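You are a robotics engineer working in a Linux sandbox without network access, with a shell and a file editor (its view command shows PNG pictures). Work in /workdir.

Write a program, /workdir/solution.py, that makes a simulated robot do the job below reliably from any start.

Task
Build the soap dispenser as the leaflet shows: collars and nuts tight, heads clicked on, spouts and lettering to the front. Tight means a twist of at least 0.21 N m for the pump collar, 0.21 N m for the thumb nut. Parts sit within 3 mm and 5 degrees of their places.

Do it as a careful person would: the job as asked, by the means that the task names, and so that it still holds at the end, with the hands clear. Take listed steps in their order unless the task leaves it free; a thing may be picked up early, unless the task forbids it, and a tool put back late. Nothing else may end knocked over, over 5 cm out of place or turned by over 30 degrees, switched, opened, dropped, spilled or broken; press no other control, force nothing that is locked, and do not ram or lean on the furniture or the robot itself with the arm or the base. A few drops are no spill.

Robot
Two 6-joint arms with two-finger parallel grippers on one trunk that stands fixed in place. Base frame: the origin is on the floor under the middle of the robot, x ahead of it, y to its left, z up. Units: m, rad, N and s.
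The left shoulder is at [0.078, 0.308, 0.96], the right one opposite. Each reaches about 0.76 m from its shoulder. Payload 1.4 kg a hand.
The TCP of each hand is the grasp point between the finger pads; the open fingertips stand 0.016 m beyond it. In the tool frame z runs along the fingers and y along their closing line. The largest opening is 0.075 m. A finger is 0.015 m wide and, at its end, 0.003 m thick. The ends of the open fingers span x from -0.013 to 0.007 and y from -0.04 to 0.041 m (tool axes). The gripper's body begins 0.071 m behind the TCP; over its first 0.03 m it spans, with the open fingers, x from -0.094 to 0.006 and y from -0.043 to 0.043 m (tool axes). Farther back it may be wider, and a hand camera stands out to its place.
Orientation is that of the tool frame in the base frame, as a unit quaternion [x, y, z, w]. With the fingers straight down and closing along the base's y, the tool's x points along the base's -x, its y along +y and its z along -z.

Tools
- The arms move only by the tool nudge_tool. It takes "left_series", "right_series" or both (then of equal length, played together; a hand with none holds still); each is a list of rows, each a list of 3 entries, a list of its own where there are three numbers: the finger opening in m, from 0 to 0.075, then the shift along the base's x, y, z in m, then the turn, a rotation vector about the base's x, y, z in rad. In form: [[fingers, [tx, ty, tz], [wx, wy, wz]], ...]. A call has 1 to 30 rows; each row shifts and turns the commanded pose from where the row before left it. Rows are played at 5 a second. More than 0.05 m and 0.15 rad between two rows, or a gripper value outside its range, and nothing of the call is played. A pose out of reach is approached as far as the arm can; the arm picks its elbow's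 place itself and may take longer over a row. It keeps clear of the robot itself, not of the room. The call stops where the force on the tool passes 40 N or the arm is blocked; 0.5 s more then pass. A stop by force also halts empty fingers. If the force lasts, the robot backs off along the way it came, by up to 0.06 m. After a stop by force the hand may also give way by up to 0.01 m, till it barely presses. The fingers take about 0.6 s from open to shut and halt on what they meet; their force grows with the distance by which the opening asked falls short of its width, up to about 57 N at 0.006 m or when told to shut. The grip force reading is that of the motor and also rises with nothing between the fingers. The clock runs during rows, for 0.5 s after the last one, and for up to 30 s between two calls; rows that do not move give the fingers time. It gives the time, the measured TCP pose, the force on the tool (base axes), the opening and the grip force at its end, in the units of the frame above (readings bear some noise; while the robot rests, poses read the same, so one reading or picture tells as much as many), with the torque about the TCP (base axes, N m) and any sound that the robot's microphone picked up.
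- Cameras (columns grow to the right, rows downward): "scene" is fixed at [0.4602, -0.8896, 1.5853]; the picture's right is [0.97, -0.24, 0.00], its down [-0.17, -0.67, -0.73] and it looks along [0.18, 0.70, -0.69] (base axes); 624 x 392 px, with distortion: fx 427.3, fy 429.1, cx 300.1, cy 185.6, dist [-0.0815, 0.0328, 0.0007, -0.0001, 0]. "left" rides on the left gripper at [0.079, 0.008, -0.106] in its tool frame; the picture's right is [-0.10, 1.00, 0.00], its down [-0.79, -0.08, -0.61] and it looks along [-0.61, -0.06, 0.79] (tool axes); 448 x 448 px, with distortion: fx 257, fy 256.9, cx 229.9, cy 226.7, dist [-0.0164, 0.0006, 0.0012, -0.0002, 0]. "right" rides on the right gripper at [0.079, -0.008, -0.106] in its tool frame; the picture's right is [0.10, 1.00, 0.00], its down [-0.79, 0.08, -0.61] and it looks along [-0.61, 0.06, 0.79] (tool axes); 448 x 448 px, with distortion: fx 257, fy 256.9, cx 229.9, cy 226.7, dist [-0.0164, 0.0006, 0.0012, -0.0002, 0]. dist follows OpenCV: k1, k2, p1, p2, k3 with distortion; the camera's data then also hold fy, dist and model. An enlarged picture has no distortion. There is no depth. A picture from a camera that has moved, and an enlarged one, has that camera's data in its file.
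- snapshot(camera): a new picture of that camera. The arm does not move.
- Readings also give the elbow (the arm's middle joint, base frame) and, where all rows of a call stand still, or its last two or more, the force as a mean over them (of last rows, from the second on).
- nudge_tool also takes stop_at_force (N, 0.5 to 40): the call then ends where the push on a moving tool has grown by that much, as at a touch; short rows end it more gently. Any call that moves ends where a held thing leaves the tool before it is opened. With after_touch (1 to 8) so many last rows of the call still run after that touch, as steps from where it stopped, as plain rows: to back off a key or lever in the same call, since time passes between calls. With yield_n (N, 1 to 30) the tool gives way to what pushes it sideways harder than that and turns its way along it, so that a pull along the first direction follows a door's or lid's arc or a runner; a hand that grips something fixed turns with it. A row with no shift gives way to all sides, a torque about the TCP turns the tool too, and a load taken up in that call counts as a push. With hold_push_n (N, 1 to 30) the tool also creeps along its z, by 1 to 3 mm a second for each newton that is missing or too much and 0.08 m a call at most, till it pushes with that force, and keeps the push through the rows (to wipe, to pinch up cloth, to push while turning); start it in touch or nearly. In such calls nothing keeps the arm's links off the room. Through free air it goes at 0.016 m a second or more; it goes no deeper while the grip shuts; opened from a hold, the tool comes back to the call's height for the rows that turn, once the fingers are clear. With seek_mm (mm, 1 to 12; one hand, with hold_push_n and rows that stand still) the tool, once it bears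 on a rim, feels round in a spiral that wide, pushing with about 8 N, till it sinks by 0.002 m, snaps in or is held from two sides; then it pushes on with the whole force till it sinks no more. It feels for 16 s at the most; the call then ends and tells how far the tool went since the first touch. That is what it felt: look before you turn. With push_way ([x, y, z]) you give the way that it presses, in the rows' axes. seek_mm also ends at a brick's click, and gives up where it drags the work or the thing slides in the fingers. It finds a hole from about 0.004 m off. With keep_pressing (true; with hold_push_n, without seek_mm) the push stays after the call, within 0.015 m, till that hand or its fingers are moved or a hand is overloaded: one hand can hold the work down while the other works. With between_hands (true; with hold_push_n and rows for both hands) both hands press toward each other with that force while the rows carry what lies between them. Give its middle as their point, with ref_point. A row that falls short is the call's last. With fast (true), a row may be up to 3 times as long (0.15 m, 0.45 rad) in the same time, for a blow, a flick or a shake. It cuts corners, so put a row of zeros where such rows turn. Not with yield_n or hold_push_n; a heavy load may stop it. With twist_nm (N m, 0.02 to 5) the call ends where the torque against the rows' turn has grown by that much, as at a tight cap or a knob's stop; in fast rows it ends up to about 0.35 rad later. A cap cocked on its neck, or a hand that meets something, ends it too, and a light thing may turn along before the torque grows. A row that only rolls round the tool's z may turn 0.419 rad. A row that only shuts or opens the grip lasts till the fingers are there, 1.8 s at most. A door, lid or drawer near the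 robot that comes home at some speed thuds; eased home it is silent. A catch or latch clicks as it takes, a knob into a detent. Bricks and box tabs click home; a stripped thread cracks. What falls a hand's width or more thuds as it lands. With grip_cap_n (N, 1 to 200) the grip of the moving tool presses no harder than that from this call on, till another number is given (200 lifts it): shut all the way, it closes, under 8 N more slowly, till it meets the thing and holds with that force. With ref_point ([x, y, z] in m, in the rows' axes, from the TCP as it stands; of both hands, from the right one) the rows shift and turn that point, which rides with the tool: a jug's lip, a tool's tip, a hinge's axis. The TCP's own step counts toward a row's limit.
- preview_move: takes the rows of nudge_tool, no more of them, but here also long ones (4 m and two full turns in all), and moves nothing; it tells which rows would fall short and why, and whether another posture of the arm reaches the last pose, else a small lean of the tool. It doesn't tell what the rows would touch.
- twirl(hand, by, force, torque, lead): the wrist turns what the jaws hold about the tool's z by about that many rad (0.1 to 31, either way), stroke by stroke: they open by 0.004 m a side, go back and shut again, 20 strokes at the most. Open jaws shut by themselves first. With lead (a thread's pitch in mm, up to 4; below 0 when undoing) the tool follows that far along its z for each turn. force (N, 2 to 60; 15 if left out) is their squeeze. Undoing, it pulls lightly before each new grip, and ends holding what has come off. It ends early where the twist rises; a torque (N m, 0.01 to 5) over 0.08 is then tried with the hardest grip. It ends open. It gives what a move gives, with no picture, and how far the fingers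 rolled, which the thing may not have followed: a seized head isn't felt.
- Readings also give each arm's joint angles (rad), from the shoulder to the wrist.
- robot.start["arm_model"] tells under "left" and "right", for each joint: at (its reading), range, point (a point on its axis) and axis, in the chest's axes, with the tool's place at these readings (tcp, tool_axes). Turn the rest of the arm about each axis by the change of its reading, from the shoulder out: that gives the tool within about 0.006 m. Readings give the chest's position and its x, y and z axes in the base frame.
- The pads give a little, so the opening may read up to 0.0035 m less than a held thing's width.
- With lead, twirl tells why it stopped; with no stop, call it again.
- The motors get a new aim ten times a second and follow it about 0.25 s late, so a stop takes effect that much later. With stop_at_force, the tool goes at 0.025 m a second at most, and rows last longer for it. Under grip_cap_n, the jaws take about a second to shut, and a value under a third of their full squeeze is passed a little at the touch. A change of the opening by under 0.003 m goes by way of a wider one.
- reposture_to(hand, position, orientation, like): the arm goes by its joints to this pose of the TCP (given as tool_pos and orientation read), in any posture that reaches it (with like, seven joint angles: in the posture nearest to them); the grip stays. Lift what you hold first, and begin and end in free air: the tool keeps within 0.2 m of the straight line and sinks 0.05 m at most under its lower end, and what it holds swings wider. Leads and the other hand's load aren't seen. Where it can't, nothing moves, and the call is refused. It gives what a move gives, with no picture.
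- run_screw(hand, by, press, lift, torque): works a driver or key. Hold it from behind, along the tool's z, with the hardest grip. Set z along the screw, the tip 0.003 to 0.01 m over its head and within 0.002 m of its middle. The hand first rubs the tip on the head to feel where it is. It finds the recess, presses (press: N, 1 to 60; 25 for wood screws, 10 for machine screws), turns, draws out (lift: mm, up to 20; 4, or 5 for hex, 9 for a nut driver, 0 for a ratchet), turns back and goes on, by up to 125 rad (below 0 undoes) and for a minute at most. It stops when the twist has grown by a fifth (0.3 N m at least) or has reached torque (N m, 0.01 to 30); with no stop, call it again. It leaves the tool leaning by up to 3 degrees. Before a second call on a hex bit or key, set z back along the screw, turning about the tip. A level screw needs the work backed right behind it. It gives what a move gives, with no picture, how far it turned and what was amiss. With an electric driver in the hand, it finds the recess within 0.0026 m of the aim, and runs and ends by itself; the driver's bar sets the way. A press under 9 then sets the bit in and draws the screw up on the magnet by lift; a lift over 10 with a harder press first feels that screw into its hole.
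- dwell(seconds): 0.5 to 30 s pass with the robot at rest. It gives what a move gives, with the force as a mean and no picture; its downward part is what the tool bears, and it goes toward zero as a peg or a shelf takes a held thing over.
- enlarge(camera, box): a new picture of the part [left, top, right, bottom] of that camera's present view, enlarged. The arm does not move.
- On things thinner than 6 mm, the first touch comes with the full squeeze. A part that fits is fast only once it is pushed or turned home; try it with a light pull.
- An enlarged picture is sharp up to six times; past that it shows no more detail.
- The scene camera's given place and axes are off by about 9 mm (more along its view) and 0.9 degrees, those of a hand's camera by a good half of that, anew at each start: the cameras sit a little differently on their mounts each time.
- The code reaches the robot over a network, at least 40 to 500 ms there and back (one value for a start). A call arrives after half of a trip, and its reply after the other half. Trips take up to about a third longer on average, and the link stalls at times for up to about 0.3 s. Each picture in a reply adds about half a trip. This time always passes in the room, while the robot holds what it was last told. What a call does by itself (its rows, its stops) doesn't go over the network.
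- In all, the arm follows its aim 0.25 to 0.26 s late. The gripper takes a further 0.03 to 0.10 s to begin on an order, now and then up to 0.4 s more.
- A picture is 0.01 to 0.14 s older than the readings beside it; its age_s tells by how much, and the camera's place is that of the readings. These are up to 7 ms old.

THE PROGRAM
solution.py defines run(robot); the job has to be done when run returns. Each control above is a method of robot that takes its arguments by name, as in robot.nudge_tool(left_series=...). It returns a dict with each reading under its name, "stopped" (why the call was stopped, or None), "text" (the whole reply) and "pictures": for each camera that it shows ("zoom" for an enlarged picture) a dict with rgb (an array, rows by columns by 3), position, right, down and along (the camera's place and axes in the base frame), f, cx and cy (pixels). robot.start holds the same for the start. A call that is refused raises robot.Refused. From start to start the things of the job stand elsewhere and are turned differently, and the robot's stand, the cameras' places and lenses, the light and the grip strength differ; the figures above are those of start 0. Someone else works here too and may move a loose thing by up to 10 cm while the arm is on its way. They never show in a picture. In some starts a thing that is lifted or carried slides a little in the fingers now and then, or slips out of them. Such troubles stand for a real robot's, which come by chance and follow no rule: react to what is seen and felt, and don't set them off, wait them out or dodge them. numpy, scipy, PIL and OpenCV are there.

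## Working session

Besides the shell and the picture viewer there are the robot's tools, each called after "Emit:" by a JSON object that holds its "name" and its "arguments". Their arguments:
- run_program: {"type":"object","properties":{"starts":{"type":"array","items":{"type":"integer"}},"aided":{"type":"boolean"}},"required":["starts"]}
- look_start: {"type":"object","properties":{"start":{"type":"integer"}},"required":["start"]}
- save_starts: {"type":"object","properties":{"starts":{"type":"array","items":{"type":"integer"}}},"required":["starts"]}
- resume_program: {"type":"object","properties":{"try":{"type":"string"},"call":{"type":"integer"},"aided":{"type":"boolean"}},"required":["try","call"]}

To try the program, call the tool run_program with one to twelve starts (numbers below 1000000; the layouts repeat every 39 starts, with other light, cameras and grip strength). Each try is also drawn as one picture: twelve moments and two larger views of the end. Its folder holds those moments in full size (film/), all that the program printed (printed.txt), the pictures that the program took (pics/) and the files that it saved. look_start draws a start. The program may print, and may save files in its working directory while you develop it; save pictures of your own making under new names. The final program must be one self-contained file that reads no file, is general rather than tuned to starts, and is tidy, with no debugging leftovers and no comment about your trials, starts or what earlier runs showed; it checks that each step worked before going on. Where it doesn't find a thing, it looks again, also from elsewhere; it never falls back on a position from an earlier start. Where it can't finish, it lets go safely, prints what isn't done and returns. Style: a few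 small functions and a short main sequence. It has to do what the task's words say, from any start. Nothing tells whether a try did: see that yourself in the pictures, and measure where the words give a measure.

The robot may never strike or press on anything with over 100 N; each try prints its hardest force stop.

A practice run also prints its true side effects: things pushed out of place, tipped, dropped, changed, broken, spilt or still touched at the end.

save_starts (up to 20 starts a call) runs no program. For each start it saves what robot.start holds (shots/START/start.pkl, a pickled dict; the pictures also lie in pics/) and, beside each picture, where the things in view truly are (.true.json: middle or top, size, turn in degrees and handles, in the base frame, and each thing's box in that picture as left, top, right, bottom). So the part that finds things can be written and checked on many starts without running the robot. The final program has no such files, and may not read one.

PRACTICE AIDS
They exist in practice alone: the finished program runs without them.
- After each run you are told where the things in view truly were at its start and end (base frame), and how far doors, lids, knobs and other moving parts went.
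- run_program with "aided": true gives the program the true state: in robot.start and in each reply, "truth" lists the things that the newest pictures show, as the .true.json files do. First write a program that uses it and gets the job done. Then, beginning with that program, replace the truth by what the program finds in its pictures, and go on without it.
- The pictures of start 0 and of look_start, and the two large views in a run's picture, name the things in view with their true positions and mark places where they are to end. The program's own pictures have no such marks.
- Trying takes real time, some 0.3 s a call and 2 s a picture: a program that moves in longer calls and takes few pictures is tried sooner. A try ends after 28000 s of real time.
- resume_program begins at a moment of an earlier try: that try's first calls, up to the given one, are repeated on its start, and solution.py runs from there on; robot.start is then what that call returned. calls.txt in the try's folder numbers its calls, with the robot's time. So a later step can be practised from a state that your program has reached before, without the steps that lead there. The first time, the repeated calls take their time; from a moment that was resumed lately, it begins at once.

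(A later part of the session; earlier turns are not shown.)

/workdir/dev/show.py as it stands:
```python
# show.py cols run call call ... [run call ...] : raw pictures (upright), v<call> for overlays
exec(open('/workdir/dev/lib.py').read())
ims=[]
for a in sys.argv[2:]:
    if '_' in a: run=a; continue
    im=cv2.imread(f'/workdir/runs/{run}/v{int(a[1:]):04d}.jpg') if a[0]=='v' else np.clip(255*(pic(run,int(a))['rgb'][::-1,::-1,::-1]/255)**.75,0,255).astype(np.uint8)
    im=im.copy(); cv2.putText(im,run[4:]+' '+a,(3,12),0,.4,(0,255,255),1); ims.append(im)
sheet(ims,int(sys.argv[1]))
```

```bash
cd /workdir; cat src/e_cell.py
```

```text
# ---------------------------------------------------------------- the work place and how it is looked at

NESTED, ADRIFT = doubt(1.5, .4, 2, 2), doubt(60, .4, .3, 8)
IN_HAND = np.array([1.5 * MM, .4 * MM, 1.5 * MM, 1 * DEG, 2.5 * DEG, 1 * DEG])
SLIDE = IN_HAND * [1, .1, 1, .1, 1, .1]


def slide_doubt(thing):
    """The doubt that a slide in the fingers adds to a held thing's pose."""
    lever = adjoint(inv(thing.local) @ shift(PINCH))
    return lever * (4 * SLIDE) ** 2 @ lever.T


def convincing(fit, least):
    return bool(fit and fit.surprise < 45 and fit.tint > .15 and (fit.score > .38 or fit.count >= 25 and fit.merit() > least))


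def apparent_radius(view, arm, shape):
    """About how many pixels a shape on the table reaches from its middle."""
    return view.focus / (arm.camera.pose()[Z, 3] - TABLE) * np.linalg.norm(np.ptp(shape.points, axis=0)) / 2.4


class Seat(collections.namedtuple('Seat', 'parent local entry clear mouth rest lead')):
    """Where a part belongs.

    Above that place it meets the tight fit at entry, is free of all at clear and meets its thread, whose pitch is
    lead, at rest; mouth is the height of the tight fit's rim.
    """

    def pose(self):
        return self.parent.pose() @ self.local

    def height(self, thing):
        return (inv(self.pose()) @ thing.pose())[Z, 3]

    def holds(self, thing):
        return thing.parent is self.parent and self.height(thing) < .0025 + (self.entry if self.lead else 0)


def seats(cell):
    """Every part with its seat, in the leaflet's order."""
    def on(parent, x, y, z, entry, clear=0, mouth=0, rest=0, lead=0):
        sizes = np.array([entry, clear or entry, mouth or entry, rest, lead]) * MM
        return Seat(parent, shift(x * MM, y * MM, z * MM), *sizes)

    bracket, rows = cell.bracket, sorted(ROWS.values())
    return {**{plate: on(bracket, -34, y, 15, 11) for plate, y in zip(cell.plates[::-1], rows)},
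            **{refill: on(bracket, 0, y, 5, 21) for refill, y in zip(cell.refills[::-1], rows)},
            **{insert: on(refill, 0, 0, 11.5, 35.5, 112.5, 112.5) for insert, refill in zip(cell.inserts, cell.refills)},
            **{collar: on(refill, 0, 0, 112.5, 14, 38, rest=8.5, lead=3) for collar, refill in zip(cell.collars, cell.refills)},
            cell.bar: on(bracket, 0, 0, 113.8, 22.2, 41),
            **{nut: on(bracket, 0, y, 121.8, 14.2, rest=9, lead=1.25) for nut, y in zip(cell.nuts, POSTS)},
            **{head: on(insert, 0, 0, 130.8, 8.2) for head, insert in zip(cell.heads, cell.inserts)}}


class Cell:
    """The arms, the things, and what the cameras tell about them."""

    def __init__(self, robot):
        self.belief = belief = Belief()
        self.left, self.right = self.arms = [Arm(robot, belief, name) for name in ('left', 'right')]
        self.mats = [Thing(belief, 'left mat', left_mat_shape(True)), Thing(belief, 'right mat', right_mat_shape())]
        self.room, self.fence = room_shape(35), room_shape(230)
        self.trunk = Shape().box((-100, 185), (-450, 450), (740, 900), 20)
        self.keep_out = Shape().lathe((240, 0), (240, 165))     # where a bracket that is lost may stand
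        self.bracket = Thing(belief, 'bracket', bracket_shape())
        self.plates = [Thing(belief, colour + ' plate', plate_shape(colour)) for colour in ROWS]
        self.refills = [Thing(belief, colour + ' refill', refill_shape(colour)) for colour in ROWS]
        self.inserts, self.collars, self.heads, self.nuts = (
            [Thing(belief, f'{name} {k + 1}', shape()) for k in range(count)] for name, shape, count in (
                ('insert', insert_shape, 3), ('collar', collar_shape, 3), ('head', head_shape, 3),
                ('nut', nut_shape, 2)))
        self.bar = Thing(belief, 'lock bar', bar_shape())
        self.things = [member for member in belief.members if getattr(member, 'shape', None)]
        self.seats, self.missing, self.dice = seats(self), {}, np.random.default_rng(0)
        self.troubles = Trouble, robot.Refused, ValueError

    def other(self, arm):
        return self.arms[arm is self.left]

    def site(self):
        """The level frame of the right mat, in which the room is laid out."""
        return shift(*self.mats[1].local[:2, 3], TABLE + MAT) @ turn(Z, heading(self.mats[1].local))

    def known(self, *but):
        return [thing for thing in self.things if thing.placed() and thing not in but]

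    def floor(self, points):
        """Index of the mat under each point, or -1 for the table."""
        index = np.full(len(points), -1)
        for k, mat in enumerate(self.mats):
            if mat.local is not None:
                block = mat.shape.blocks[0]
                index[(abs(apply(inv(mat.pose()), points) - block[:3]) < block[3:6])[:, :2].all(1)] = k
        return index

    def hang_screens(self, view, arm, thing):
        to_camera = inv(arm.camera.pose())
        view.screens = [(other.shape, to_camera @ other.pose(), 0 if other is thing.parent else .6 * MM)
                        for other in self.known(thing)]
        view.screens += [(shape, to_camera @ pose, 3 * MM) for shape, pose in self.other(arm).bodies()]
        view.screens += [(arm.bodies()[-1][0], to_camera @ arm.pose(), 1.5 * MM)]

    def measure(self, view, arm, thing, least=GOOD_FIT):
        """Fits a thing near where it is believed to be, and learns from the fit if it is good."""
        self.hang_screens(view, arm, thing)
        expected, cov = self.belief.expect(arm.eye_on(thing), thing)
        fit = best_fit(view, thing.shape, expected, cov)
        if not convincing(fit, least) and thing is self.other(arm).held:
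            fit = best_fit(view, thing.shape, expected, cov + slide_doubt(thing))
            if not convincing(fit, 1.5 * least) or fit.count < 50:
                return False
            thing.loosen(4 * SLIDE, PINCH)
        if convincing(fit, least):
            self.belief.learn(arm.eye_on(thing), thing, fit.pose, fit.weight, fit.pull)
        return convincing(fit, least)

    def look(self, arm, *things, at=None, margin=.012, least=GOOD_FIT):
        """Measures things in one picture that frames them, or the points at; tells which were seen."""
        points = np.concatenate([apply(thing.pose(), thing.shape.points) for thing in things]) if at is None else at
        view = arm.photograph(points, margin)
        return [self.measure(view, arm, thing, least) for thing in things]

    def measure_fingers(self, arm):
        """Learns from the fingers' outline how the camera sits on the hand."""
        view = arm.photograph(apply(arm.pose(), np.zeros((1, 3))), arm.width / 2 + .024)
        fit = best_fit(view, hand_shape(round(arm.width / MM)), *self.belief.expect(arm.camera, arm), 5)
        good = fit is not None and fit.merit() > .25
        if good:
            self.belief.learn(arm.camera, arm, fit.pose, fit.weight, fit.pull)
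        return good

    def resting_poses(self, view, arm, thing, region, spacing, yaws):
        """Batches of poses, turned alike, in which a thing could rest on pixels of its colour."""
        shape, camera = thing.shape, arm.camera.pose()
        mask = cv2.dilate(view.mask(shape.colour).astype(np.uint8), np.ones((5, 5))) | view.blind
        pixels = np.mgrid[:view.size[0]:spacing, :view.size[1]:spacing].reshape(2, -1).T
        rays = view.rays(pixels[view.sample(mask, pixels) > 0]) @ camera[:3, :3].T
        rays = rays[rays[:, Z] < -.1]
        bulk = shape.blocks[shape.blocks[:, 3:6].prod(1).argmax(), :3]
        for rest in shape.rests:
            on = lambda level: camera[:3, 3] + rays * ((level + apply(rest, bulk)[Z] - camera[Z, 3]) / rays[:, Z])[:, None]
            places = on(TABLE + MAT * ((self.floor(on(TABLE + MAT / 2)) >= 0) | (thing in self.mats)))
            places = places[region(places)]
            for yaw in yaws(rest) if len(places) else ():
                poses = np.tile(turn(Z, yaw) @ rest, (len(places), 1, 1))
                poses[:, :3, 3] = places - poses[0, :3, :3] @ bulk
                yield poses

    def likely_poses(self, view, arm, thing, region, sector, spacing):
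        shape, to_camera = thing.shape, inv(arm.camera.pose())
        step = np.clip(1.5 * spacing / apparent_radius(view, arm, shape), 3 * DEG, 15 * DEG)

        def yaws(rest):
            half = min(sector, np.pi / len(shape.turns)) if rest[Z, Z] ** 2 > .99 else np.pi
            return np.arange(-int(half / step), int(half / step) + 1) * step

        batches, blurred = list(self.resting_poses(view, arm, thing, region, spacing, yaws)), view.blurred(spacing / 2)
        if not batches:
            return []
        poses = np.concatenate(batches)
        scores = np.concatenate([sightings(blurred, shape, to_camera, batch, spacing) for batch in batches])
        best = np.argsort(-scores)[:min(3000, (scores > scores.max() / 3).sum())]
        marks = np.c_[poses[best, :3, 3], poses[best, 2, :3] * .03, poses[best, :2, 2] * .03, poses[best, :2, 0] * .03 / len(shape.turns)]
        return [poses[best[k]] for k in peaks(scores[best], marks, .018, 6)]

    def discover(self, view, arm, thing, region, sector=np.pi, nests=()):
        """Searches a view for a thing that sits in one of its nests, or rests in a region, turned within a sector."""
        thing.forget()
        self.hang_screens(view, arm, thing)
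        view.blind = view.shadow(*view.screens[-4:])
        spacing = int(np.clip(apparent_radius(view, arm, thing.shape) / 16, 3, 11))
        for options in lambda: nests, lambda: [(None, T) for T in self.likely_poses(view, arm, thing, region, sector, spacing)]:
            tried = [(*self.try_pose(view, arm, thing, *option, spacing), option) for option in options()]
            merit, fit, (parent, local) = max(tried, key=lambda entry: entry[0], default=(0, None, (None, None)))
            if merit > GOOD_FIND:
                thing.put(parent, local, NESTED if parent else ADRIFT)
                return fit
        thing.forget()

    def try_pose(self, view, arm, thing, parent, local, spacing):
        thing.put(parent, local, NESTED if parent else ADRIFT)
        if self.crowded(thing):
            return 0, None
        self.hang_screens(view, arm, thing)
        shape, (expected, cov) = thing.shape, self.belief.expect(arm.camera, thing)
        fit = best_fit(view, shape, expected, cov if parent else pinned(view, shape, expected, cov, spacing), 2)
        if not fit or fit.count < 20:
            return 0, None
        spill = 0 if parent else coloured_share(view, shape.colour, view.pixels(apply(fit.pose, halo(view, shape, fit.pose))))[0]
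        return fit.merit() * fit.tint * (1 - spill / 2) ** 2, fit

    def crowded(self, thing):
        """Whether a thing, as it is believed to lie, would be deep inside another."""
        core = apply(thing.pose(), thing.shape.core)
        return any((other.shape.distance(apply(inv(other.pose()), core)) < 0).mean() > .3
                   for other in self.known(thing, *self.mats))
```

```bash
cd /workdir; python3 dev/show.py 4 039_start29 v220 v222 v224 v225 v227 v228 v229 v237; sed -n 218,232p runs/039_start29/calls.txt >/dev/null; grep -n "width\|open" runs/039_start29/log.txt | head -3; tail -30 runs/039_start29/printed.txt | cut -c1-200 | tail -5
```

```text
c287 purple plate: no grip brings the purple plate to its place
c294 purple plate: no grip brings the purple plate to its place
c301 purple plate: no grip brings the purple plate to its place
Stopped, as no grip brings the purple plate to its place. Not done: purple plate, green plate, orange refill, purple refill, green refill, insert 1, insert 2, insert 3, collar 1, collar 2, collar 3, l
t 462 calls 308 real 752
```

View /workdir/dev/v.png

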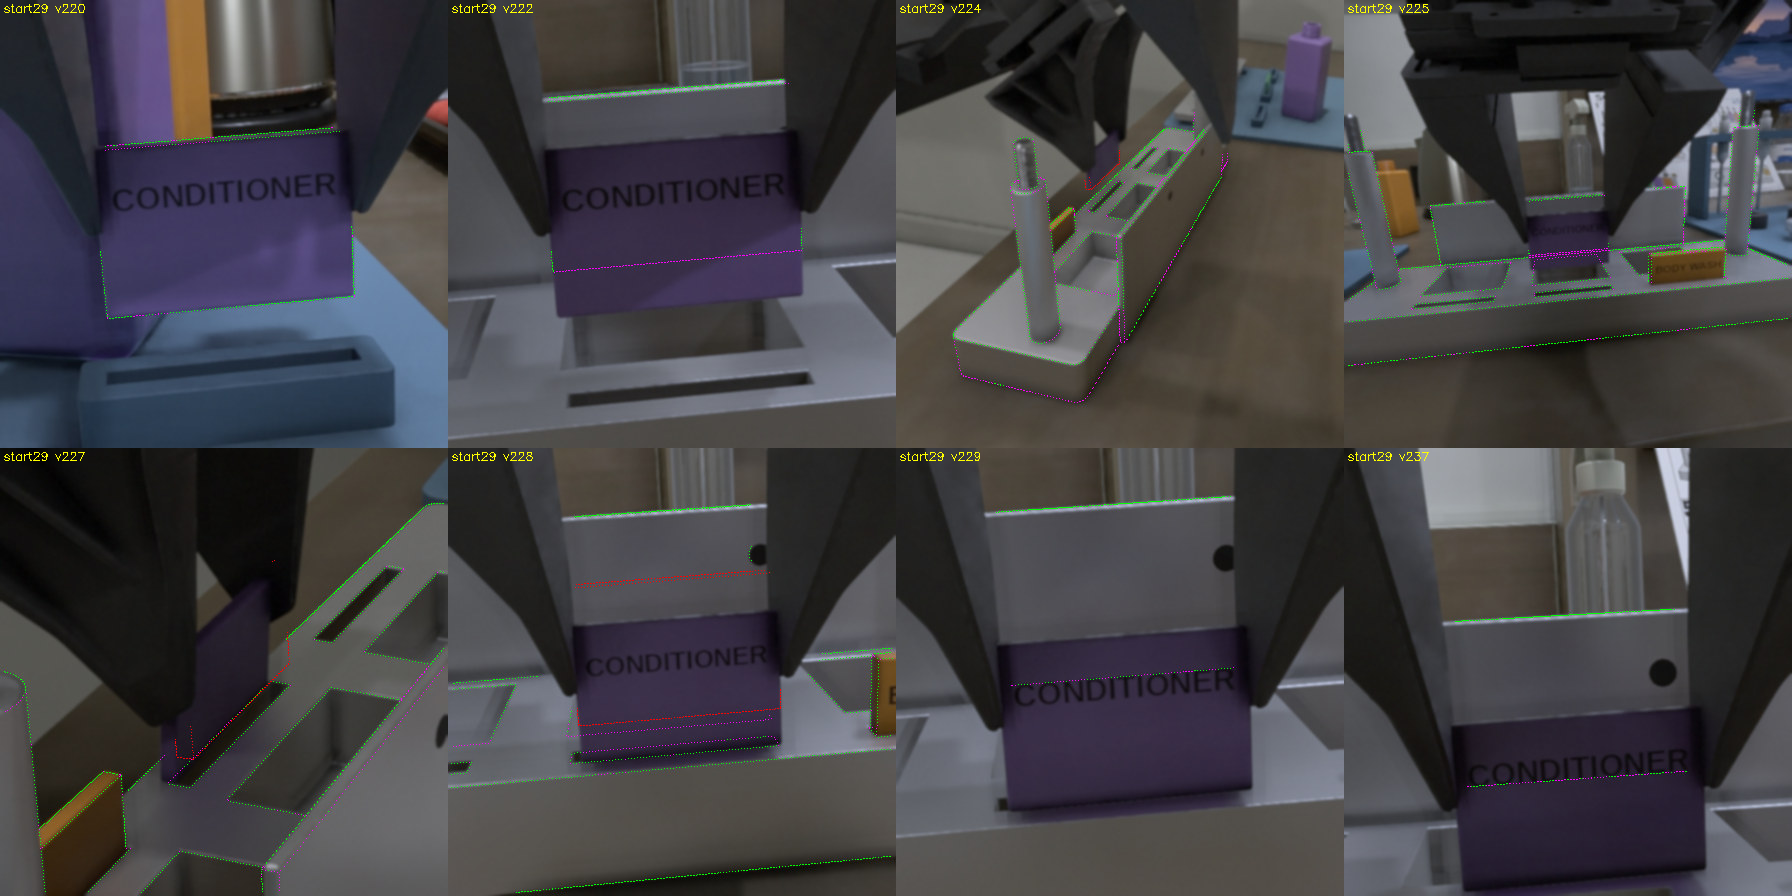

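```bash
cd /workdir; cat src/c_see.py
```

```text
# ---------------------------------------------------------------- fitting models to pictures

# hue and its tolerance in degrees, least and most saturation
COLOURS = {'green': (135, 35, .25, 1), 'purple': (268, 32, .2, 1), 'orange': (28, 13, .62, 1),
           'gold': (50, 20, .4, 1), 'blue': (208, 22, .22, 1), 'grey': (0, 180, 0, .24), 'black': (0, 180, 0, .5)}
GOOD_FIT, GOOD_FIND = .17, .2


def camera_pose(picture):
    T = shift(picture['position'])
    T[:3, :3] = Rotation.from_matrix(np.c_[picture['right'], picture['down'], picture['along']]).as_matrix()
    return T


class View:
    """An undistorted picture, its edges, and the screens (shape, pose, margin) that stand in the way."""

    def __init__(self, picture, balance=1):
        self.focus, self.centre = picture['f'], np.array([picture['cx'], picture['cy']])
        self.size, self.screens, self.masks = np.array(picture['rgb'].shape[1::-1]), [], {}
        self.smooth = cv2.GaussianBlur((picture['rgb'] * balance).astype(np.float32), (0, 0), 1)
        light = self.smooth.mean(2, keepdims=True)
        layers = np.concatenate([light, 1.5 * (self.smooth - light)], 2)
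        gx, gy = cv2.Sobel(layers, -1, 1, 0) / 8, cv2.Sobel(layers, -1, 0, 1) / 8
        xx, xy, yy = (gx * gx).sum(2), (gx * gy).sum(2), (gy * gy).sum(2)
        floor = 3 * np.sqrt(np.median(xx + yy)) + .024 * cv2.GaussianBlur(light, (0, 0), 4) + .05
        self.tensor = np.stack([xx, xy, yy, floor], 2).astype(np.float32)

    def pixels(self, points):
        return points[..., :2] / points[..., 2:] * self.focus + self.centre

    def rays(self, pixels):
        return np.c_[(pixels - self.centre) / self.focus, np.ones(len(pixels))]

    def mask(self, colour):
        if colour not in self.masks:
            hue, saturation, value = cv2.split(cv2.cvtColor(self.smooth / 255, cv2.COLOR_RGB2HSV))
            middle, tolerance, least, most = COLOURS[colour]
            lit = value < .5 * np.percentile(value, 75) if colour == 'black' else value > .06
            self.masks[colour] = (lit & (abs((hue - middle + 180) % 360 - 180) <= tolerance)
                                  & (saturation >= least) & (saturation <= most))
        return self.masks[colour]

    def inside(self, pixels):
        return ((pixels > 3) & (pixels < self.size - 4)).all(-1)

    def sample(self, layer, pixels):
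        u, v = np.moveaxis(np.clip(np.round(pixels), 0, self.size - 1).astype(int), -1, 0)
        return layer[v, u]

    def screened(self, points, own=None):
        """Which points, given in the camera's frame, lie behind a screen."""
        hidden = np.zeros(len(points), bool)
        for shape, pose, margin in self.screens:
            if shape is not own:
                hidden |= shape.hides(apply(inv(pose), points), inv(pose)[:3, 3], margin)
        return hidden

    def shadow(self, *screens):
        """The pixels that these screens cover."""
        layer = np.zeros(self.size[::-1], np.uint8)
        for shape, pose, _ in screens:
            for ids, _, _ in shape.solids:
                seen = apply(pose, shape.points[ids])
                if seen[:, Z].min() > .01:
                    cv2.fillConvexPoly(layer, cv2.convexHull(self.pixels(seen).astype(np.int32)), 1)
        return cv2.dilate(layer, np.ones((7, 7))) > 0

    def tint(self, shape, T):
        """The share of a shape's visible inside that has its colour."""
        core = apply(T, shape.core)
        core = core[self.inside(self.pixels(core)) & ~self.screened(core, shape)]
        return self.sample(self.mask(shape.colour), self.pixels(core)).mean() if shape.colour and len(core) else 1.

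    def blurred(self, sigma):
        other = copy.copy(self)
        other.tensor = cv2.GaussianBlur(self.tensor, (0, 0), sigma)
        return other

    def edges(self, pixels, normals):
        """The strength of an edge across these normals, raw and on a scale from 0 to 1."""
        xx, xy, yy, floor = np.moveaxis(
            cv2.remap(self.tensor, pixels.astype(np.float32), None, cv2.INTER_LINEAR), -1, 0)
        a, b = normals.astype(np.float32).T[..., None]
        across = np.maximum(xx * a * a + 2 * xy * a * b + yy * b * b, 0)
        strength = np.maximum(np.sqrt(across) - 1.5 * np.sqrt(np.maximum(xx + yy - across, 0)), 0)
        return strength, (strength / (strength + floor + 1e-3)) ** 2


class Outline:
    """Evenly spaced points on the edges of a shape that can be seen in a view."""

    def __init__(self, view, shape, T, step=4., screened=True):
        seen = apply(T, shape.points)
        flat = view.pixels(np.c_[seen[:, :2], np.maximum(seen[:, 2], .005)])
        pairs = [shape.creases]
        for ids, _, outlined in shape.solids:
            if outlined:
                hull = ids[cv2.convexHull(flat[ids].astype(np.float32), returnPoints=False)[:, 0]]
                pairs.append(np.c_[hull, np.roll(hull, -1)])
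        pairs = np.concatenate(pairs)
        pairs = pairs[(seen[pairs, 2] > .02).all(1)]
        lengths = np.linalg.norm(flat[pairs[:, 1]] - flat[pairs[:, 0]], axis=1).clip(0, 2000)
        marks = np.arange(step / 2, lengths.sum(), step)
        which = np.searchsorted(np.cumsum(lengths), marks)
        self.view, self.pairs = view, pairs[which]
        self.shares = 1 - (np.cumsum(lengths)[which] - marks) / lengths[which]
        self.bind(shape)
        if screened:
            self.keep(view.inside(view.pixels(apply(T, self.points))))
            self.keep(~view.screened(apply(T, self.points), shape))
        self.keep(~shape.hides(self.points, inv(T)[:3, 3], -.15 * MM))

    def thinned(self, count, weights=None):
        """Keeps so many points, the more densely the greater their weights."""
        total = np.cumsum(np.ones(len(self.points)) if weights is None else weights)
        self.keep(np.unique(np.searchsorted(total, (np.arange(count) + .5) / count * total[-1])) if len(total) else [])
        return self

    def leverage(self, T, cov):
        """Shares by which the points count if each direction of doubt is to count alike."""
        _, normals, motion = self.project(T)
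        slope = np.einsum('ni,nij->nj', normals, motion)
        shares = (slope @ np.linalg.inv(slope.T @ slope + len(slope) / 10 * np.linalg.inv(cov)) * slope).sum(1)
        shares = np.minimum(shares / shares.mean(), 6) + .3
        return shares / shares.sum()

    def bind(self, shape):
        start, end = shape.points[self.pairs.T]
        self.points, self.tangents = start + self.shares[:, None] * (end - start), unit(end - start)

    def keep(self, chosen):
        for name in 'pairs', 'shares', 'points', 'tangents':
            setattr(self, name, getattr(self, name)[chosen])

    def project(self, T):
        """Pixels and edge normals of the points, and how the pixels move with the pose."""
        seen = apply(T, self.points)
        slope = np.concatenate([np.tile(np.eye(2), (len(seen), 1, 1)), -seen[:, :2, None] / seen[:, 2:, None]], 2)
        slope = slope * (self.view.focus / seen[:, 2:, None]) @ T[:3, :3]
        along = unit(np.einsum('nij,nj->ni', slope, self.tangents))
        motion = np.concatenate([slope, np.cross(self.points[:, None], slope)], 2)
        return self.view.pixels(seen), along[:, ::-1] * [1, -1], motion

    def match(self, T, sigma):
        """For each point the offset of the best edge nearby, its worth, and the offset's slope in the pose."""
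        pixels, normals, motion = self.project(T)
        steps = np.arange(-np.ceil(3 * sigma) - 1, np.ceil(3 * sigma) + 2)
        strength, worth = self.view.edges(pixels[:, None] + steps[:, None] * normals[:, None], normals)
        a, b, c = strength[:, :-2], strength[:, 1:-1], strength[:, 2:]
        offsets = steps[1:-1] + np.clip((a - c) / np.minimum(a - 2 * b + c, -1e-6) / 2, -.5, .5)
        worth = np.where((b >= a) & (b > c), worth[:, 1:-1] * np.exp(-(offsets / sigma) ** 2 / 2), 0)
        best = np.arange(len(pixels)), worth.argmax(1)
        return offsets[best], worth[best], np.einsum('ni,nij->nj', normals, motion)


def ball_grid(radii, limit):
    """Integer points inside an ellipsoid, or None if there are too many."""
    grid = np.zeros((1, 0))
    for k, radius in enumerate(radii):
        ticks = np.arange(-int(radius), int(radius) + 1)
        grid = np.c_[np.repeat(grid, len(ticks), 0), np.tile(ticks, len(grid))]
        grid = grid[((grid / radii[:k + 1]) ** 2).sum(1) <= 1]
        if len(grid) > limit:
            return None
    return grid


def peaks(scores, places, apart, count):
    """Indices of the best scores whose places lie apart."""
    scores, found = scores.copy(), []
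    while len(found) < count and len(scores) and scores.max() > -1:
        found.append(scores.argmax())
        scores[np.linalg.norm(places - places[found[-1]], axis=1) < apart] = -1
    return found


def guesses(view, shape, T, cov, count):
    """Searches the doubt about a pose; gives the likeliest poses and the coarseness in pixels."""
    outline = Outline(view, shape, T)
    if len(outline.points) < 12:
        return [], 0
    pixels, normals, motion = outline.thinned(140, outline.leverage(T, cov)).project(T)
    root = np.linalg.cholesky(cov)
    _, sizes, ways = np.linalg.svd(np.einsum('ni,nij->nj', normals, motion) @ root / len(pixels) ** .5, False)
    step = 2.2
    while (grid := ball_grid(3.2 * sizes / step + 1e-6, 9000)) is None:
        step *= 1.2
    sigmas = grid * step / (sizes + 1e-6)
    moves = sigmas @ ways @ root.T
    spots = pixels[:, None] + (motion @ moves.T).transpose(0, 2, 1)
    scores = view.blurred(step / 2).edges(spots, normals)[1].mean(0) * np.exp(-(sigmas ** 2).sum(1) / 80)
    return [T @ exp6(moves[i]) for i in peaks(scores, grid, 2.3, count)], step


class Fit:
    """A pose refined on the edges in a view, from a guess and against an expectation."""

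    def __init__(self, view, shape, guess, expected, cov, sigma):
        self.pose, self.score, self.count, self.tint, self.surprise = guess, 0, 0, 0, 0
        prior = np.linalg.inv(cov)
        for stage in np.geomspace(max(sigma, 1.2), 1.2, 4):
            outline = Outline(view, shape, self.pose)
            if len(outline.points) < 12:
                return
            for last in 0, 0, 1:
                offsets, worth, slope = outline.match(self.pose, stage)
                self.weight, self.pull = (slope.T * worth / stage ** 2 @ term for term in (slope, offsets))
                off = log6(inv(expected) @ self.pose)
                if not last or stage > 1.3:
                    self.pose = self.pose @ exp6(np.linalg.solve(self.weight + prior, self.pull - prior @ off))
        self.score, self.count, self.surprise = worth @ outline.leverage(self.pose, cov), len(worth), off @ prior @ off
        self.tint = view.tint(shape, self.pose)
        self.temper(outline.points)

    def temper(self, points, flaw=.2 * MM):
        """Limits the trust in the fit by what a small flaw of the model would do to it."""
        middle, eye = points.mean(0), inv(self.pose)[:3, 3]
        ratio = flaw / np.linalg.norm(points.std(0))
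        floor = np.diag([flaw ** 2 / 2] * 3 + [ratio ** 2] * 3)
        floor[:3, :3] += np.outer(middle - eye, middle - eye) * ratio ** 2
        carry = adjoint(shift(middle))
        damp = np.linalg.inv(np.eye(6) + self.weight @ carry @ floor @ carry.T)
        self.weight, self.pull = damp @ self.weight, damp @ self.pull

    def merit(self):
        return self.score * (.4 + .6 * self.tint) * np.exp(-self.surprise / 120)


def best_fit(view, shape, expected, cov, count=3):
    cov = cov + np.diag(doubt(.2, .2, .1, .1) ** 2)
    poses, step = guesses(view, shape, expected, cov, count)
    return max((Fit(view, shape, pose, expected, cov, 1.2 * step) for pose in poses), key=Fit.merit, default=None)


def pinned(view, shape, T, cov, pixels):
    """The doubt about a pose that is left once its place in the picture is known to so many pixels."""
    motion = Outline(view, shape, T, screened=False).project(T)[2].mean(0) / pixels
    return np.linalg.inv(np.linalg.inv(cov + np.diag(doubt(.2, .2, .1, .1) ** 2)) + motion.T @ motion)


def halo(view, shape, T):
    """Points, in the shape's frame, that are seen just outside of it."""
    points = shape.points[cv2.convexHull(view.pixels(apply(T, shape.points)).astype(np.float32), returnPoints=False)[:, 0]]
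    points = np.r_[points, points[:1]]
    along = np.r_[0, np.cumsum(np.linalg.norm(np.diff(points, axis=0), axis=1))]
    ring = np.transpose([np.interp(np.linspace(0, along[-1], 32), along, axis) for axis in points.T])
    sight = unit(ring - inv(T)[:3, 3])
    outward = unit(np.cross(np.gradient(ring, axis=0), sight))
    outward *= np.sign((outward * (ring - ring.mean(0))).sum())
    return ring + outward * (.012 * along[-1] + 3 * T[Z, 3] / view.focus)


def coloured_share(view, colour, pixels):
    clear = view.inside(pixels) & ~view.sample(view.blind, pixels)
    return (view.sample(view.mask(colour), pixels) & clear).sum(-1) / (clear.sum(-1) + 1e-9), clear.mean(-1)


def sightings(view, shape, to_camera, poses, spacing):
    """Scores poses in the room, all turned alike, by colour and by edges blurred to the spacing in pixels."""
    seen = lambda points, places: view.pixels(apply(to_camera, points @ poses[0, :3, :3].T + places[:, None]))
    scores, places = np.zeros(len(poses)), poses[:, :3, 3]
    pixels = seen(shape.core, places)
    tint, in_view = coloured_share(view, shape.colour, pixels)
    tiles = np.where((tint > .55) & (in_view > .45), pixels.mean(1) // (32 * spacing) @ [1, 100], np.nan)
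    for tile in np.unique(tiles[tiles == tiles]):
        ids = np.flatnonzero(tiles == tile)
        ids = ids[np.argsort(-tint[ids])[:400]]
        T = to_camera @ poses[ids[0]]
        outline = Outline(view, shape, T, 2 * spacing, screened=False).thinned(90)
        if len(outline.points) > 5:
            pixels = seen(outline.points, places[ids])
            worth = view.edges(pixels.swapaxes(0, 1), outline.project(T)[1])[1].T
            clear = view.inside(pixels) & ~view.sample(view.blind, pixels)
            spill = coloured_share(view, shape.colour, seen(halo(view, shape, T), places[ids]))[0]
            scores[ids] = ((worth * clear).sum(1) / (.6 * clear.sum(1) + .4 * clear.shape[1])
                           * tint[ids] ** 2 * (1 - spill / 2) ** 3)
    return scores
```

```bash
cd /workdir; cat dev/m7.py; cat dev/lib.py; cat dev/ld.py; ls dev
```

```text
for n in ('rake','recover','withdraw','park','make_room','check_bracket','lose','find_again'): traced(n)
_slid=has_slid
def has_slid(cell,view,arm):
    r=_slid(cell,view,arm)
    if r: say('SLID',arm.held.name)
    return r
_settle=Arm.settle
def settle(s):
    n=DEV['n']; a=s.pose(); _settle(s); say('settle',s.name,DEV.get('tool'),fmt6(gap(a,s.pose())))
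Arm.settle=settle
_recover=recover
def recover(*a,**k):
    try: return _recover(*a,**k)
    except Trouble as e: say('FAILED recover :',e); print('c%d recover: %s'%(DEV['n'],e)); raise
_drag=drag
def drag(cell,*a):
    want=dragged(spot_of(cell.bracket),*a); say('DRAG',np.array(a)*[1e3,1/DEG,1e3]); _drag(cell,*a); say('DRAGGED',spot_of(cell.bracket)*[1e3,1e3,1/DEG],'wanted',want*[1e3,1e3,1/DEG])
_persist=persist
def persist(cell,step,*things):
    tag=things[0].name if things else step.__name__.replace('g','make_room') if step.__name__=='g' else step.__name__
    if tag in DEV['done']: return
    def logged(*a):
        try: return step(*a)
        except Trouble as e: say('FAILED',tag,':',e); print('c%d %s: %s'%(DEV['n'],tag,str(e)[:90])); raise
        except Exception as e: say('FAILED',tag,traceback.format_exc()); print('c%d %s: EXC %r'%(DEV['n'],tag,e)); raise Trouble(repr(e))
    _persist(cell,logged,*things); DEV['done'].append(tag); checkpoint(cell,tag,done=list(DEV['done']))
def dev_main(cell,state):
    global Cell
    DEV['done']=list(state['extra'].get('done',['survey'])) if state else []
    if state: cell.mats[0].shape=left_mat_shape()
    Cell=lambda robot:cell; real_run(None)
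import pickle,glob,time,sys,os
_src=os.environ.get('SRC','abc')
for _f in sorted(glob.glob('/workdir/src/[%s]_*.py'%_src)): exec(compile(open(_f).read(),_f,'exec'),globals())
np.set_printoptions(precision=2,suppress=True,linewidth=200)
def draw(view,items,scale=1,gain=1.3,flip=True):
    im=cv2.resize(np.clip(view.smooth[...,::-1]*float(gain),0,255).astype(np.uint8),None,fx=scale,fy=scale,interpolation=cv2.INTER_CUBIC)
    for shape,T in items:
        o=Outline(view,shape,T,3 if scale==1 else 2)
        if len(o.points):
            for u,w in zip(o.project(T)[0],o.match(T,1.2)[1]):
                x,y=np.round((u+.5)*scale-.5).astype(int); im[y:y+scale,x:x+scale]=(0,255,0) if w>.15 else (255,0,255)
    return im[::-1,::-1].copy() if flip else im
def sheet(ims,cols,name='/workdir/dev/v.png'):
    ims=list(ims); h=max(i.shape[0] for i in ims); w=max(i.shape[1] for i in ims)
    ims=[cv2.copyMakeBorder(i,0,h-i.shape[0],0,w-i.shape[1],0) for i in ims]
    while len(ims)%cols: ims.append(ims[0]*0)
    cv2.imwrite(name,np.vstack([np.hstack(ims[k:k+cols]) for k in range(0,len(ims),cols)]))
def bundle(par,sd,make,obs,sigs=(4,3,2,2,1.5,1.2,1.2,1.2),quiet=False):
    """make(dims)->dict of shapes; par: dims (scalars) and poses (arrays); obs: (view, shape name, fn(par)->T, pose names, screens fn)"""
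    par={k:np.array(v,float) for k,v in par.items()}; p0={k:v.copy() for k,v in par.items()}; idx={}; n=0
    for k in sd: idx[k]=n; n+=par[k].size
    W=np.concatenate([np.ones(par[k].size)/np.ravel(sd[k])**2 for k in sd]); flat=lambda p:np.concatenate([p[k].ravel() for k in sd])
    dims=[k for k in sd if par[k].ndim==0]
    for sig in sigs:
        H=np.diag(W); g=-W*(flat(par)-flat(p0)); sc=[]; S=make(par); S2={k:make({**par,k:par[k]+.01}) for k in dims}
        for v,name,fn,names,scr in obs:
            T=fn(par); v.screens=scr(par,S) if scr else []; o=Outline(v,S[name],T,3)
            if len(o.points)<5: continue
            U,N,_=o.project(T); d,w,Jp=o.match(T,sig); sc.append(w.mean()); cols=[]; J=[]; P=o.points
            for nm in names:
                if nm in sd:
                    for i in range(par[nm].size):
                        q=dict(par); q[nm]=par[nm].copy(); q[nm].flat[i]+=1e-6; J.append(Jp@log6(inv(T)@fn(q))/1e-6); cols.append(idx[nm]+i)
            for k in dims:
                if abs(S2[k][name].points-S[name].points).max()>0:
                    o.bind(S2[k][name]); J.append(((v.pixels(apply(T,o.points))-U)*N).sum(1)/.01); cols.append(idx[k])
            J=np.array(J).T; w=w/sig**2/2; H[np.ix_(cols,cols)]+=J.T@(J*w[:,None]); g[cols]+=J.T@(w*d)
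        x=np.linalg.solve(H,g)
        for k in sd: par[k]=par[k]+x[idx[k]:idx[k]+par[k].size].reshape(par[k].shape)
    e=np.sqrt(np.diag(np.linalg.inv(H)))
    if not quiet: print('score %.2f'%np.mean(sc),' '.join('%s=%.2f(%.2f)'%(k,par[k],e[idx[k]]) for k in dims))
    return par
def picfile(run,call):
    run=run if '/' in run else '/workdir/runs/'+run
    calls=[int(l.split()[0]) for l in open(run+'/calls.txt') if 'enlarge' in l]; fs=sorted(glob.glob(run+'/pics/*_zoom.png'),key=lambda f:int(f.split('/')[-1].split('_')[0]))
    return fs[len(fs)-len(calls)+calls.index(call)]
def pic(run,call):
    import json; f=picfile(run,call); d=json.load(open(f[:-3]+'json')); d['rgb']=cv2.imread(f)[...,::-1].copy(); return d
def fmt(T): return '(%.1f %.1f %.1f | %.1f %.1f %.1f)' % (*T[:3, 3] * 1e3, *log6(T)[3:] / DEG)
def shape_of(n):
    w=n.split()
    if w[-1]=='plate': return plate_shape(w[0])
    if w[-1]=='refill': return refill_shape(w[0])
    return {'bracket':bracket_shape,'insert':insert_shape,'collar':collar_shape,'lock':bar_shape,'nut':nut_shape,'head':head_shape,'left':left_mat_shape,'right':right_mat_shape}[w[0]]()
import functools; shape_of=functools.lru_cache(None)(shape_of)
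def load_fits(run): return pickle.load(open(f'/workdir/runs/{run}/fits.pkl','rb'))
def screens_of(f): return [(shape_of(n),T,m) for n,T,m in f['screens'][:-2] if n]+[(hand_shape(round(w/MM)),T,m) for w,(n,T,m) in zip(f['widths'],f['screens'][-2:])]
import os; os.environ['SRC']='a-z'
exec(open('/workdir/dev/lib.py').read())
class Rb:
    Refused=KeyError
    start=pickle.load(open('/workdir/shots/0/start.pkl','rb'))
def load(run,call):
    state=pickle.load(open(f'/workdir/runs/{run}/cp_{call:04d}.pkl','rb')); cell=Cell(Rb); ms=cell.belief.members
    if len(ms) > len(state['members']): ms = [m for m in ms if m.name != 'close-up']
    ids = np.concatenate([np.arange(m.slot.start, m.slot.stop) for m in ms]); cell.belief.cov[np.ix_(ids, ids)] = state['cov']
    for m,d in zip(ms,state['members']):
        for k,v in d.items(): setattr(m,k,ms[v[1]] if isinstance(v,tuple) and v[0]=='member' else v)
    return cell
def moves(run): return {m['n']:m for m in pickle.load(open(f'/workdir/runs/{run}/moves.pkl','rb'))}
bar.py
base0.py
build.py
bun.py
cal.py
cal2.py
d
dump.py
e1.py
e2.py
e3.py
e4.py
e5.py
e6.py
e7.py
e8.py
e9.py
ed.py
far.py
far2.py
fing.py
fr1.py
fr2.py
ftlag.py
hit.py
jt.py
kin.py
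kin0.py
l.sh
ld.py
leaf.png
leaf.py
lg.sh
lib.py
m0.png
m1.py
m12.png
m18.png
m2.py
m3.py
m4.py
m5.py
m6.png
m6.py
m7.py
m8.py
m9.py
met1.py
met10.py
met11.py
met2.py
met3.py
met4.py
met5.py
met6.py
met7.py
met8.py
met9.py
mock.py
mock0
mock0.out
mock10
mock10.out
mock12
mock15
mock15.out
mock19
mock19.out
mock2
mock2.out
mock4
mont.py
mv.py
o.txt
off.py
off2.py
ph.py
sag.pkl
sagfit.py
sagfit2.py
shapes.py
shelf2.py
show.py
slid_t.py
src_012
st.py
still.py
t.py
t1.py
t2.py
t3.py
t4.py
t43.py
t5.py
t6.py
t7.py
top.py
tr.py
tr2.py
trunk.py
unj.py
v.png
v1.png
v2.png
vis.py
w.png
way_t.py
wrap.py
x1.py
x2.py
x3.py
```

```bash
cd /workdir; grep -A1 SLID runs/039_*/log.txt | grep fit | sed -E 's/ sd \[.*//; s/runs\/039_//; s/\/log.txt-/ /' | cut -c1-140; cat dev/slid_t.py | head -40; grep -n "core" src/b_shape.py
```

```text
start29  369.0 c222  fit l purple plate OK sc 0.47 tint 0.83 n 329 sur 3.3 moved (0.24 -0.11 8.58 | -0.05 -3.25 -0.03)  0.1s
start29  377.1 c229  fit l purple plate OK sc 0.59 tint 0.17 n 287 sur 7.2 moved (2.71 -0.01 13.74 | 0.12 3.36 0.24)  0.1s
start29  386.8 c237  fit l purple plate OK sc 0.55 tint 0.28 n 277 sur 5.7 moved (4.71 0.15 -5.28 | 0.46 2.24 0.77)  0.1s
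start30  456.3 c277  fit l orange refill OK sc 0.61 tint 0.56 n 209 sur 2.4 moved (0.20 -5.31 0.52 | -2.97 -0.26 -0.51)  0.2s
start30 2291.2 c1522  fit l head 3 OK sc 0.32 tint 0.85 n 245 sur 21.3 moved (-0.24 0.61 -0.55 | 0.04 -1.40 -3.61)  0.2s
start31 2622.2 c1492  fit r head 3 OK sc 0.22 tint 0.82 n 294 sur 17.2 moved (2.06 -0.94 -0.02 | -4.31 3.84 0.03)  0.1s
start33  186.2 c95  fit l green refill OK sc 0.45 tint 0.91 n 260 sur 2.4 moved (-0.24 0.83 -3.58 | 0.54 0.17 0.26)  0.1s
start33  342.9 c177  fit l orange plate OK sc 0.51 tint 1.00 n 363 sur 7.9 moved (0.74 -0.15 -0.59 | -0.00 7.74 0.04)  0.1s
start33  469.3 c269  fit l green plate OK sc 0.45 tint 0.89 n 361 sur 3.7 moved (2.39 -0.01 0.63 | 0.02 -4.95 -1.33)  0.2s
start34 2049.0 c1377  fit r head 1 OK sc 0.33 tint 0.85 n 298 sur 28.8 moved (-1.02 -1.87 1.79 | -5.78 1.56 -0.01)  0.2s
start36  451.1 c274  fit l orange refill OK sc 0.36 tint 0.96 n 249 sur 4.1 moved (0.66 -0.37 -6.37 | 0.36 -0.42 -0.67)  0.2s
start36  696.7 c432  fit r green refill OK sc 0.47 tint 0.84 n 209 sur 1.0 moved (13.11 -0.20 0.97 | -0.19 -7.33 -0.03)  0.2s
start36 1473.6 c943  fit l lock bar OK sc 0.42 tint 0.97 n 825 sur 2.9 moved (0.00 0.11 -6.82 | -1.34 -0.22 -0.48)  0.3s
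exec(open('/workdir/dev/ld.py').read())
import json,collections
from PIL import Image
cell=Cell(Rb); SH={m.name:m.shape for m in cell.things}; SH['left mat']=left_mat_shape()
for run in sys.argv[1:]:
    F=pickle.load(open(f'runs/{run}/fits.pkl','rb')); M=moves(run); cnt=collections.Counter(f['pic'] for f in F); n=0
    for f in F:
        m=M.get(f['pic']-1)
        if cnt[f['pic']]>1 or not m or m['held']!=f['name']: continue
        j=pic(run,f['pic'])
        g=np.array(Image.open(f"runs/{run}/pics/000_{m['arm']}.png").convert('RGB'))[370:440,160:300].mean((0,1))
        view=View(j,g.mean()/g); view.screens=[(SH[a],b,c) for a,b,c in f['screens'][:-2] if a in SH]+[(hand_shape(round(f['widths'][1]/MM)),)+f['screens'][-1][1:]]
        local=inv(f['screens'][-1][1])@f['exp']; lever=adjoint(inv(local)@shift(PINCH)); expected,cov=f['exp'],f['cov']; sh=SH[f['name']]
        wide=cov+lever*(4*SLIDE)**2@lever.T
        near,far=Fit(view,sh,expected,expected,wide,2),best_fit(view,sh,expected,wide)
        fit=far if far and far.merit()>1.2*near.merit() else near
        off=log6(inv(expected)@fit.pose); s=off@fit.weight@np.linalg.solve(np.eye(6)+cov@fit.weight,off) if fit.count else -1; n+=1
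        if s>10 or fit is far or fit.merit()<.2: print(run,f['pic'],f['name'],'near %.2f far %.2f'%(near.merit(),far.merit() if far else 0),'FAR' if fit is far else '','sur %.0f'%s,(np.linalg.solve(lever,off)*np.r_[[1e3]*3,[1/DEG]*3]).round(1))
    print(run,n)
28:        self.blocks, self.cloud, self.core = np.zeros((0, 7)), np.zeros((0, 3)), np.zeros((0, 3))
52:        self.core = np.r_[self.core, some + np.clip((low + high) / 2 - some, -.005, .005) * .6]
251:    blue = shape.core[shape.core[:, X] > .04]
260:    shape.core = blue
```

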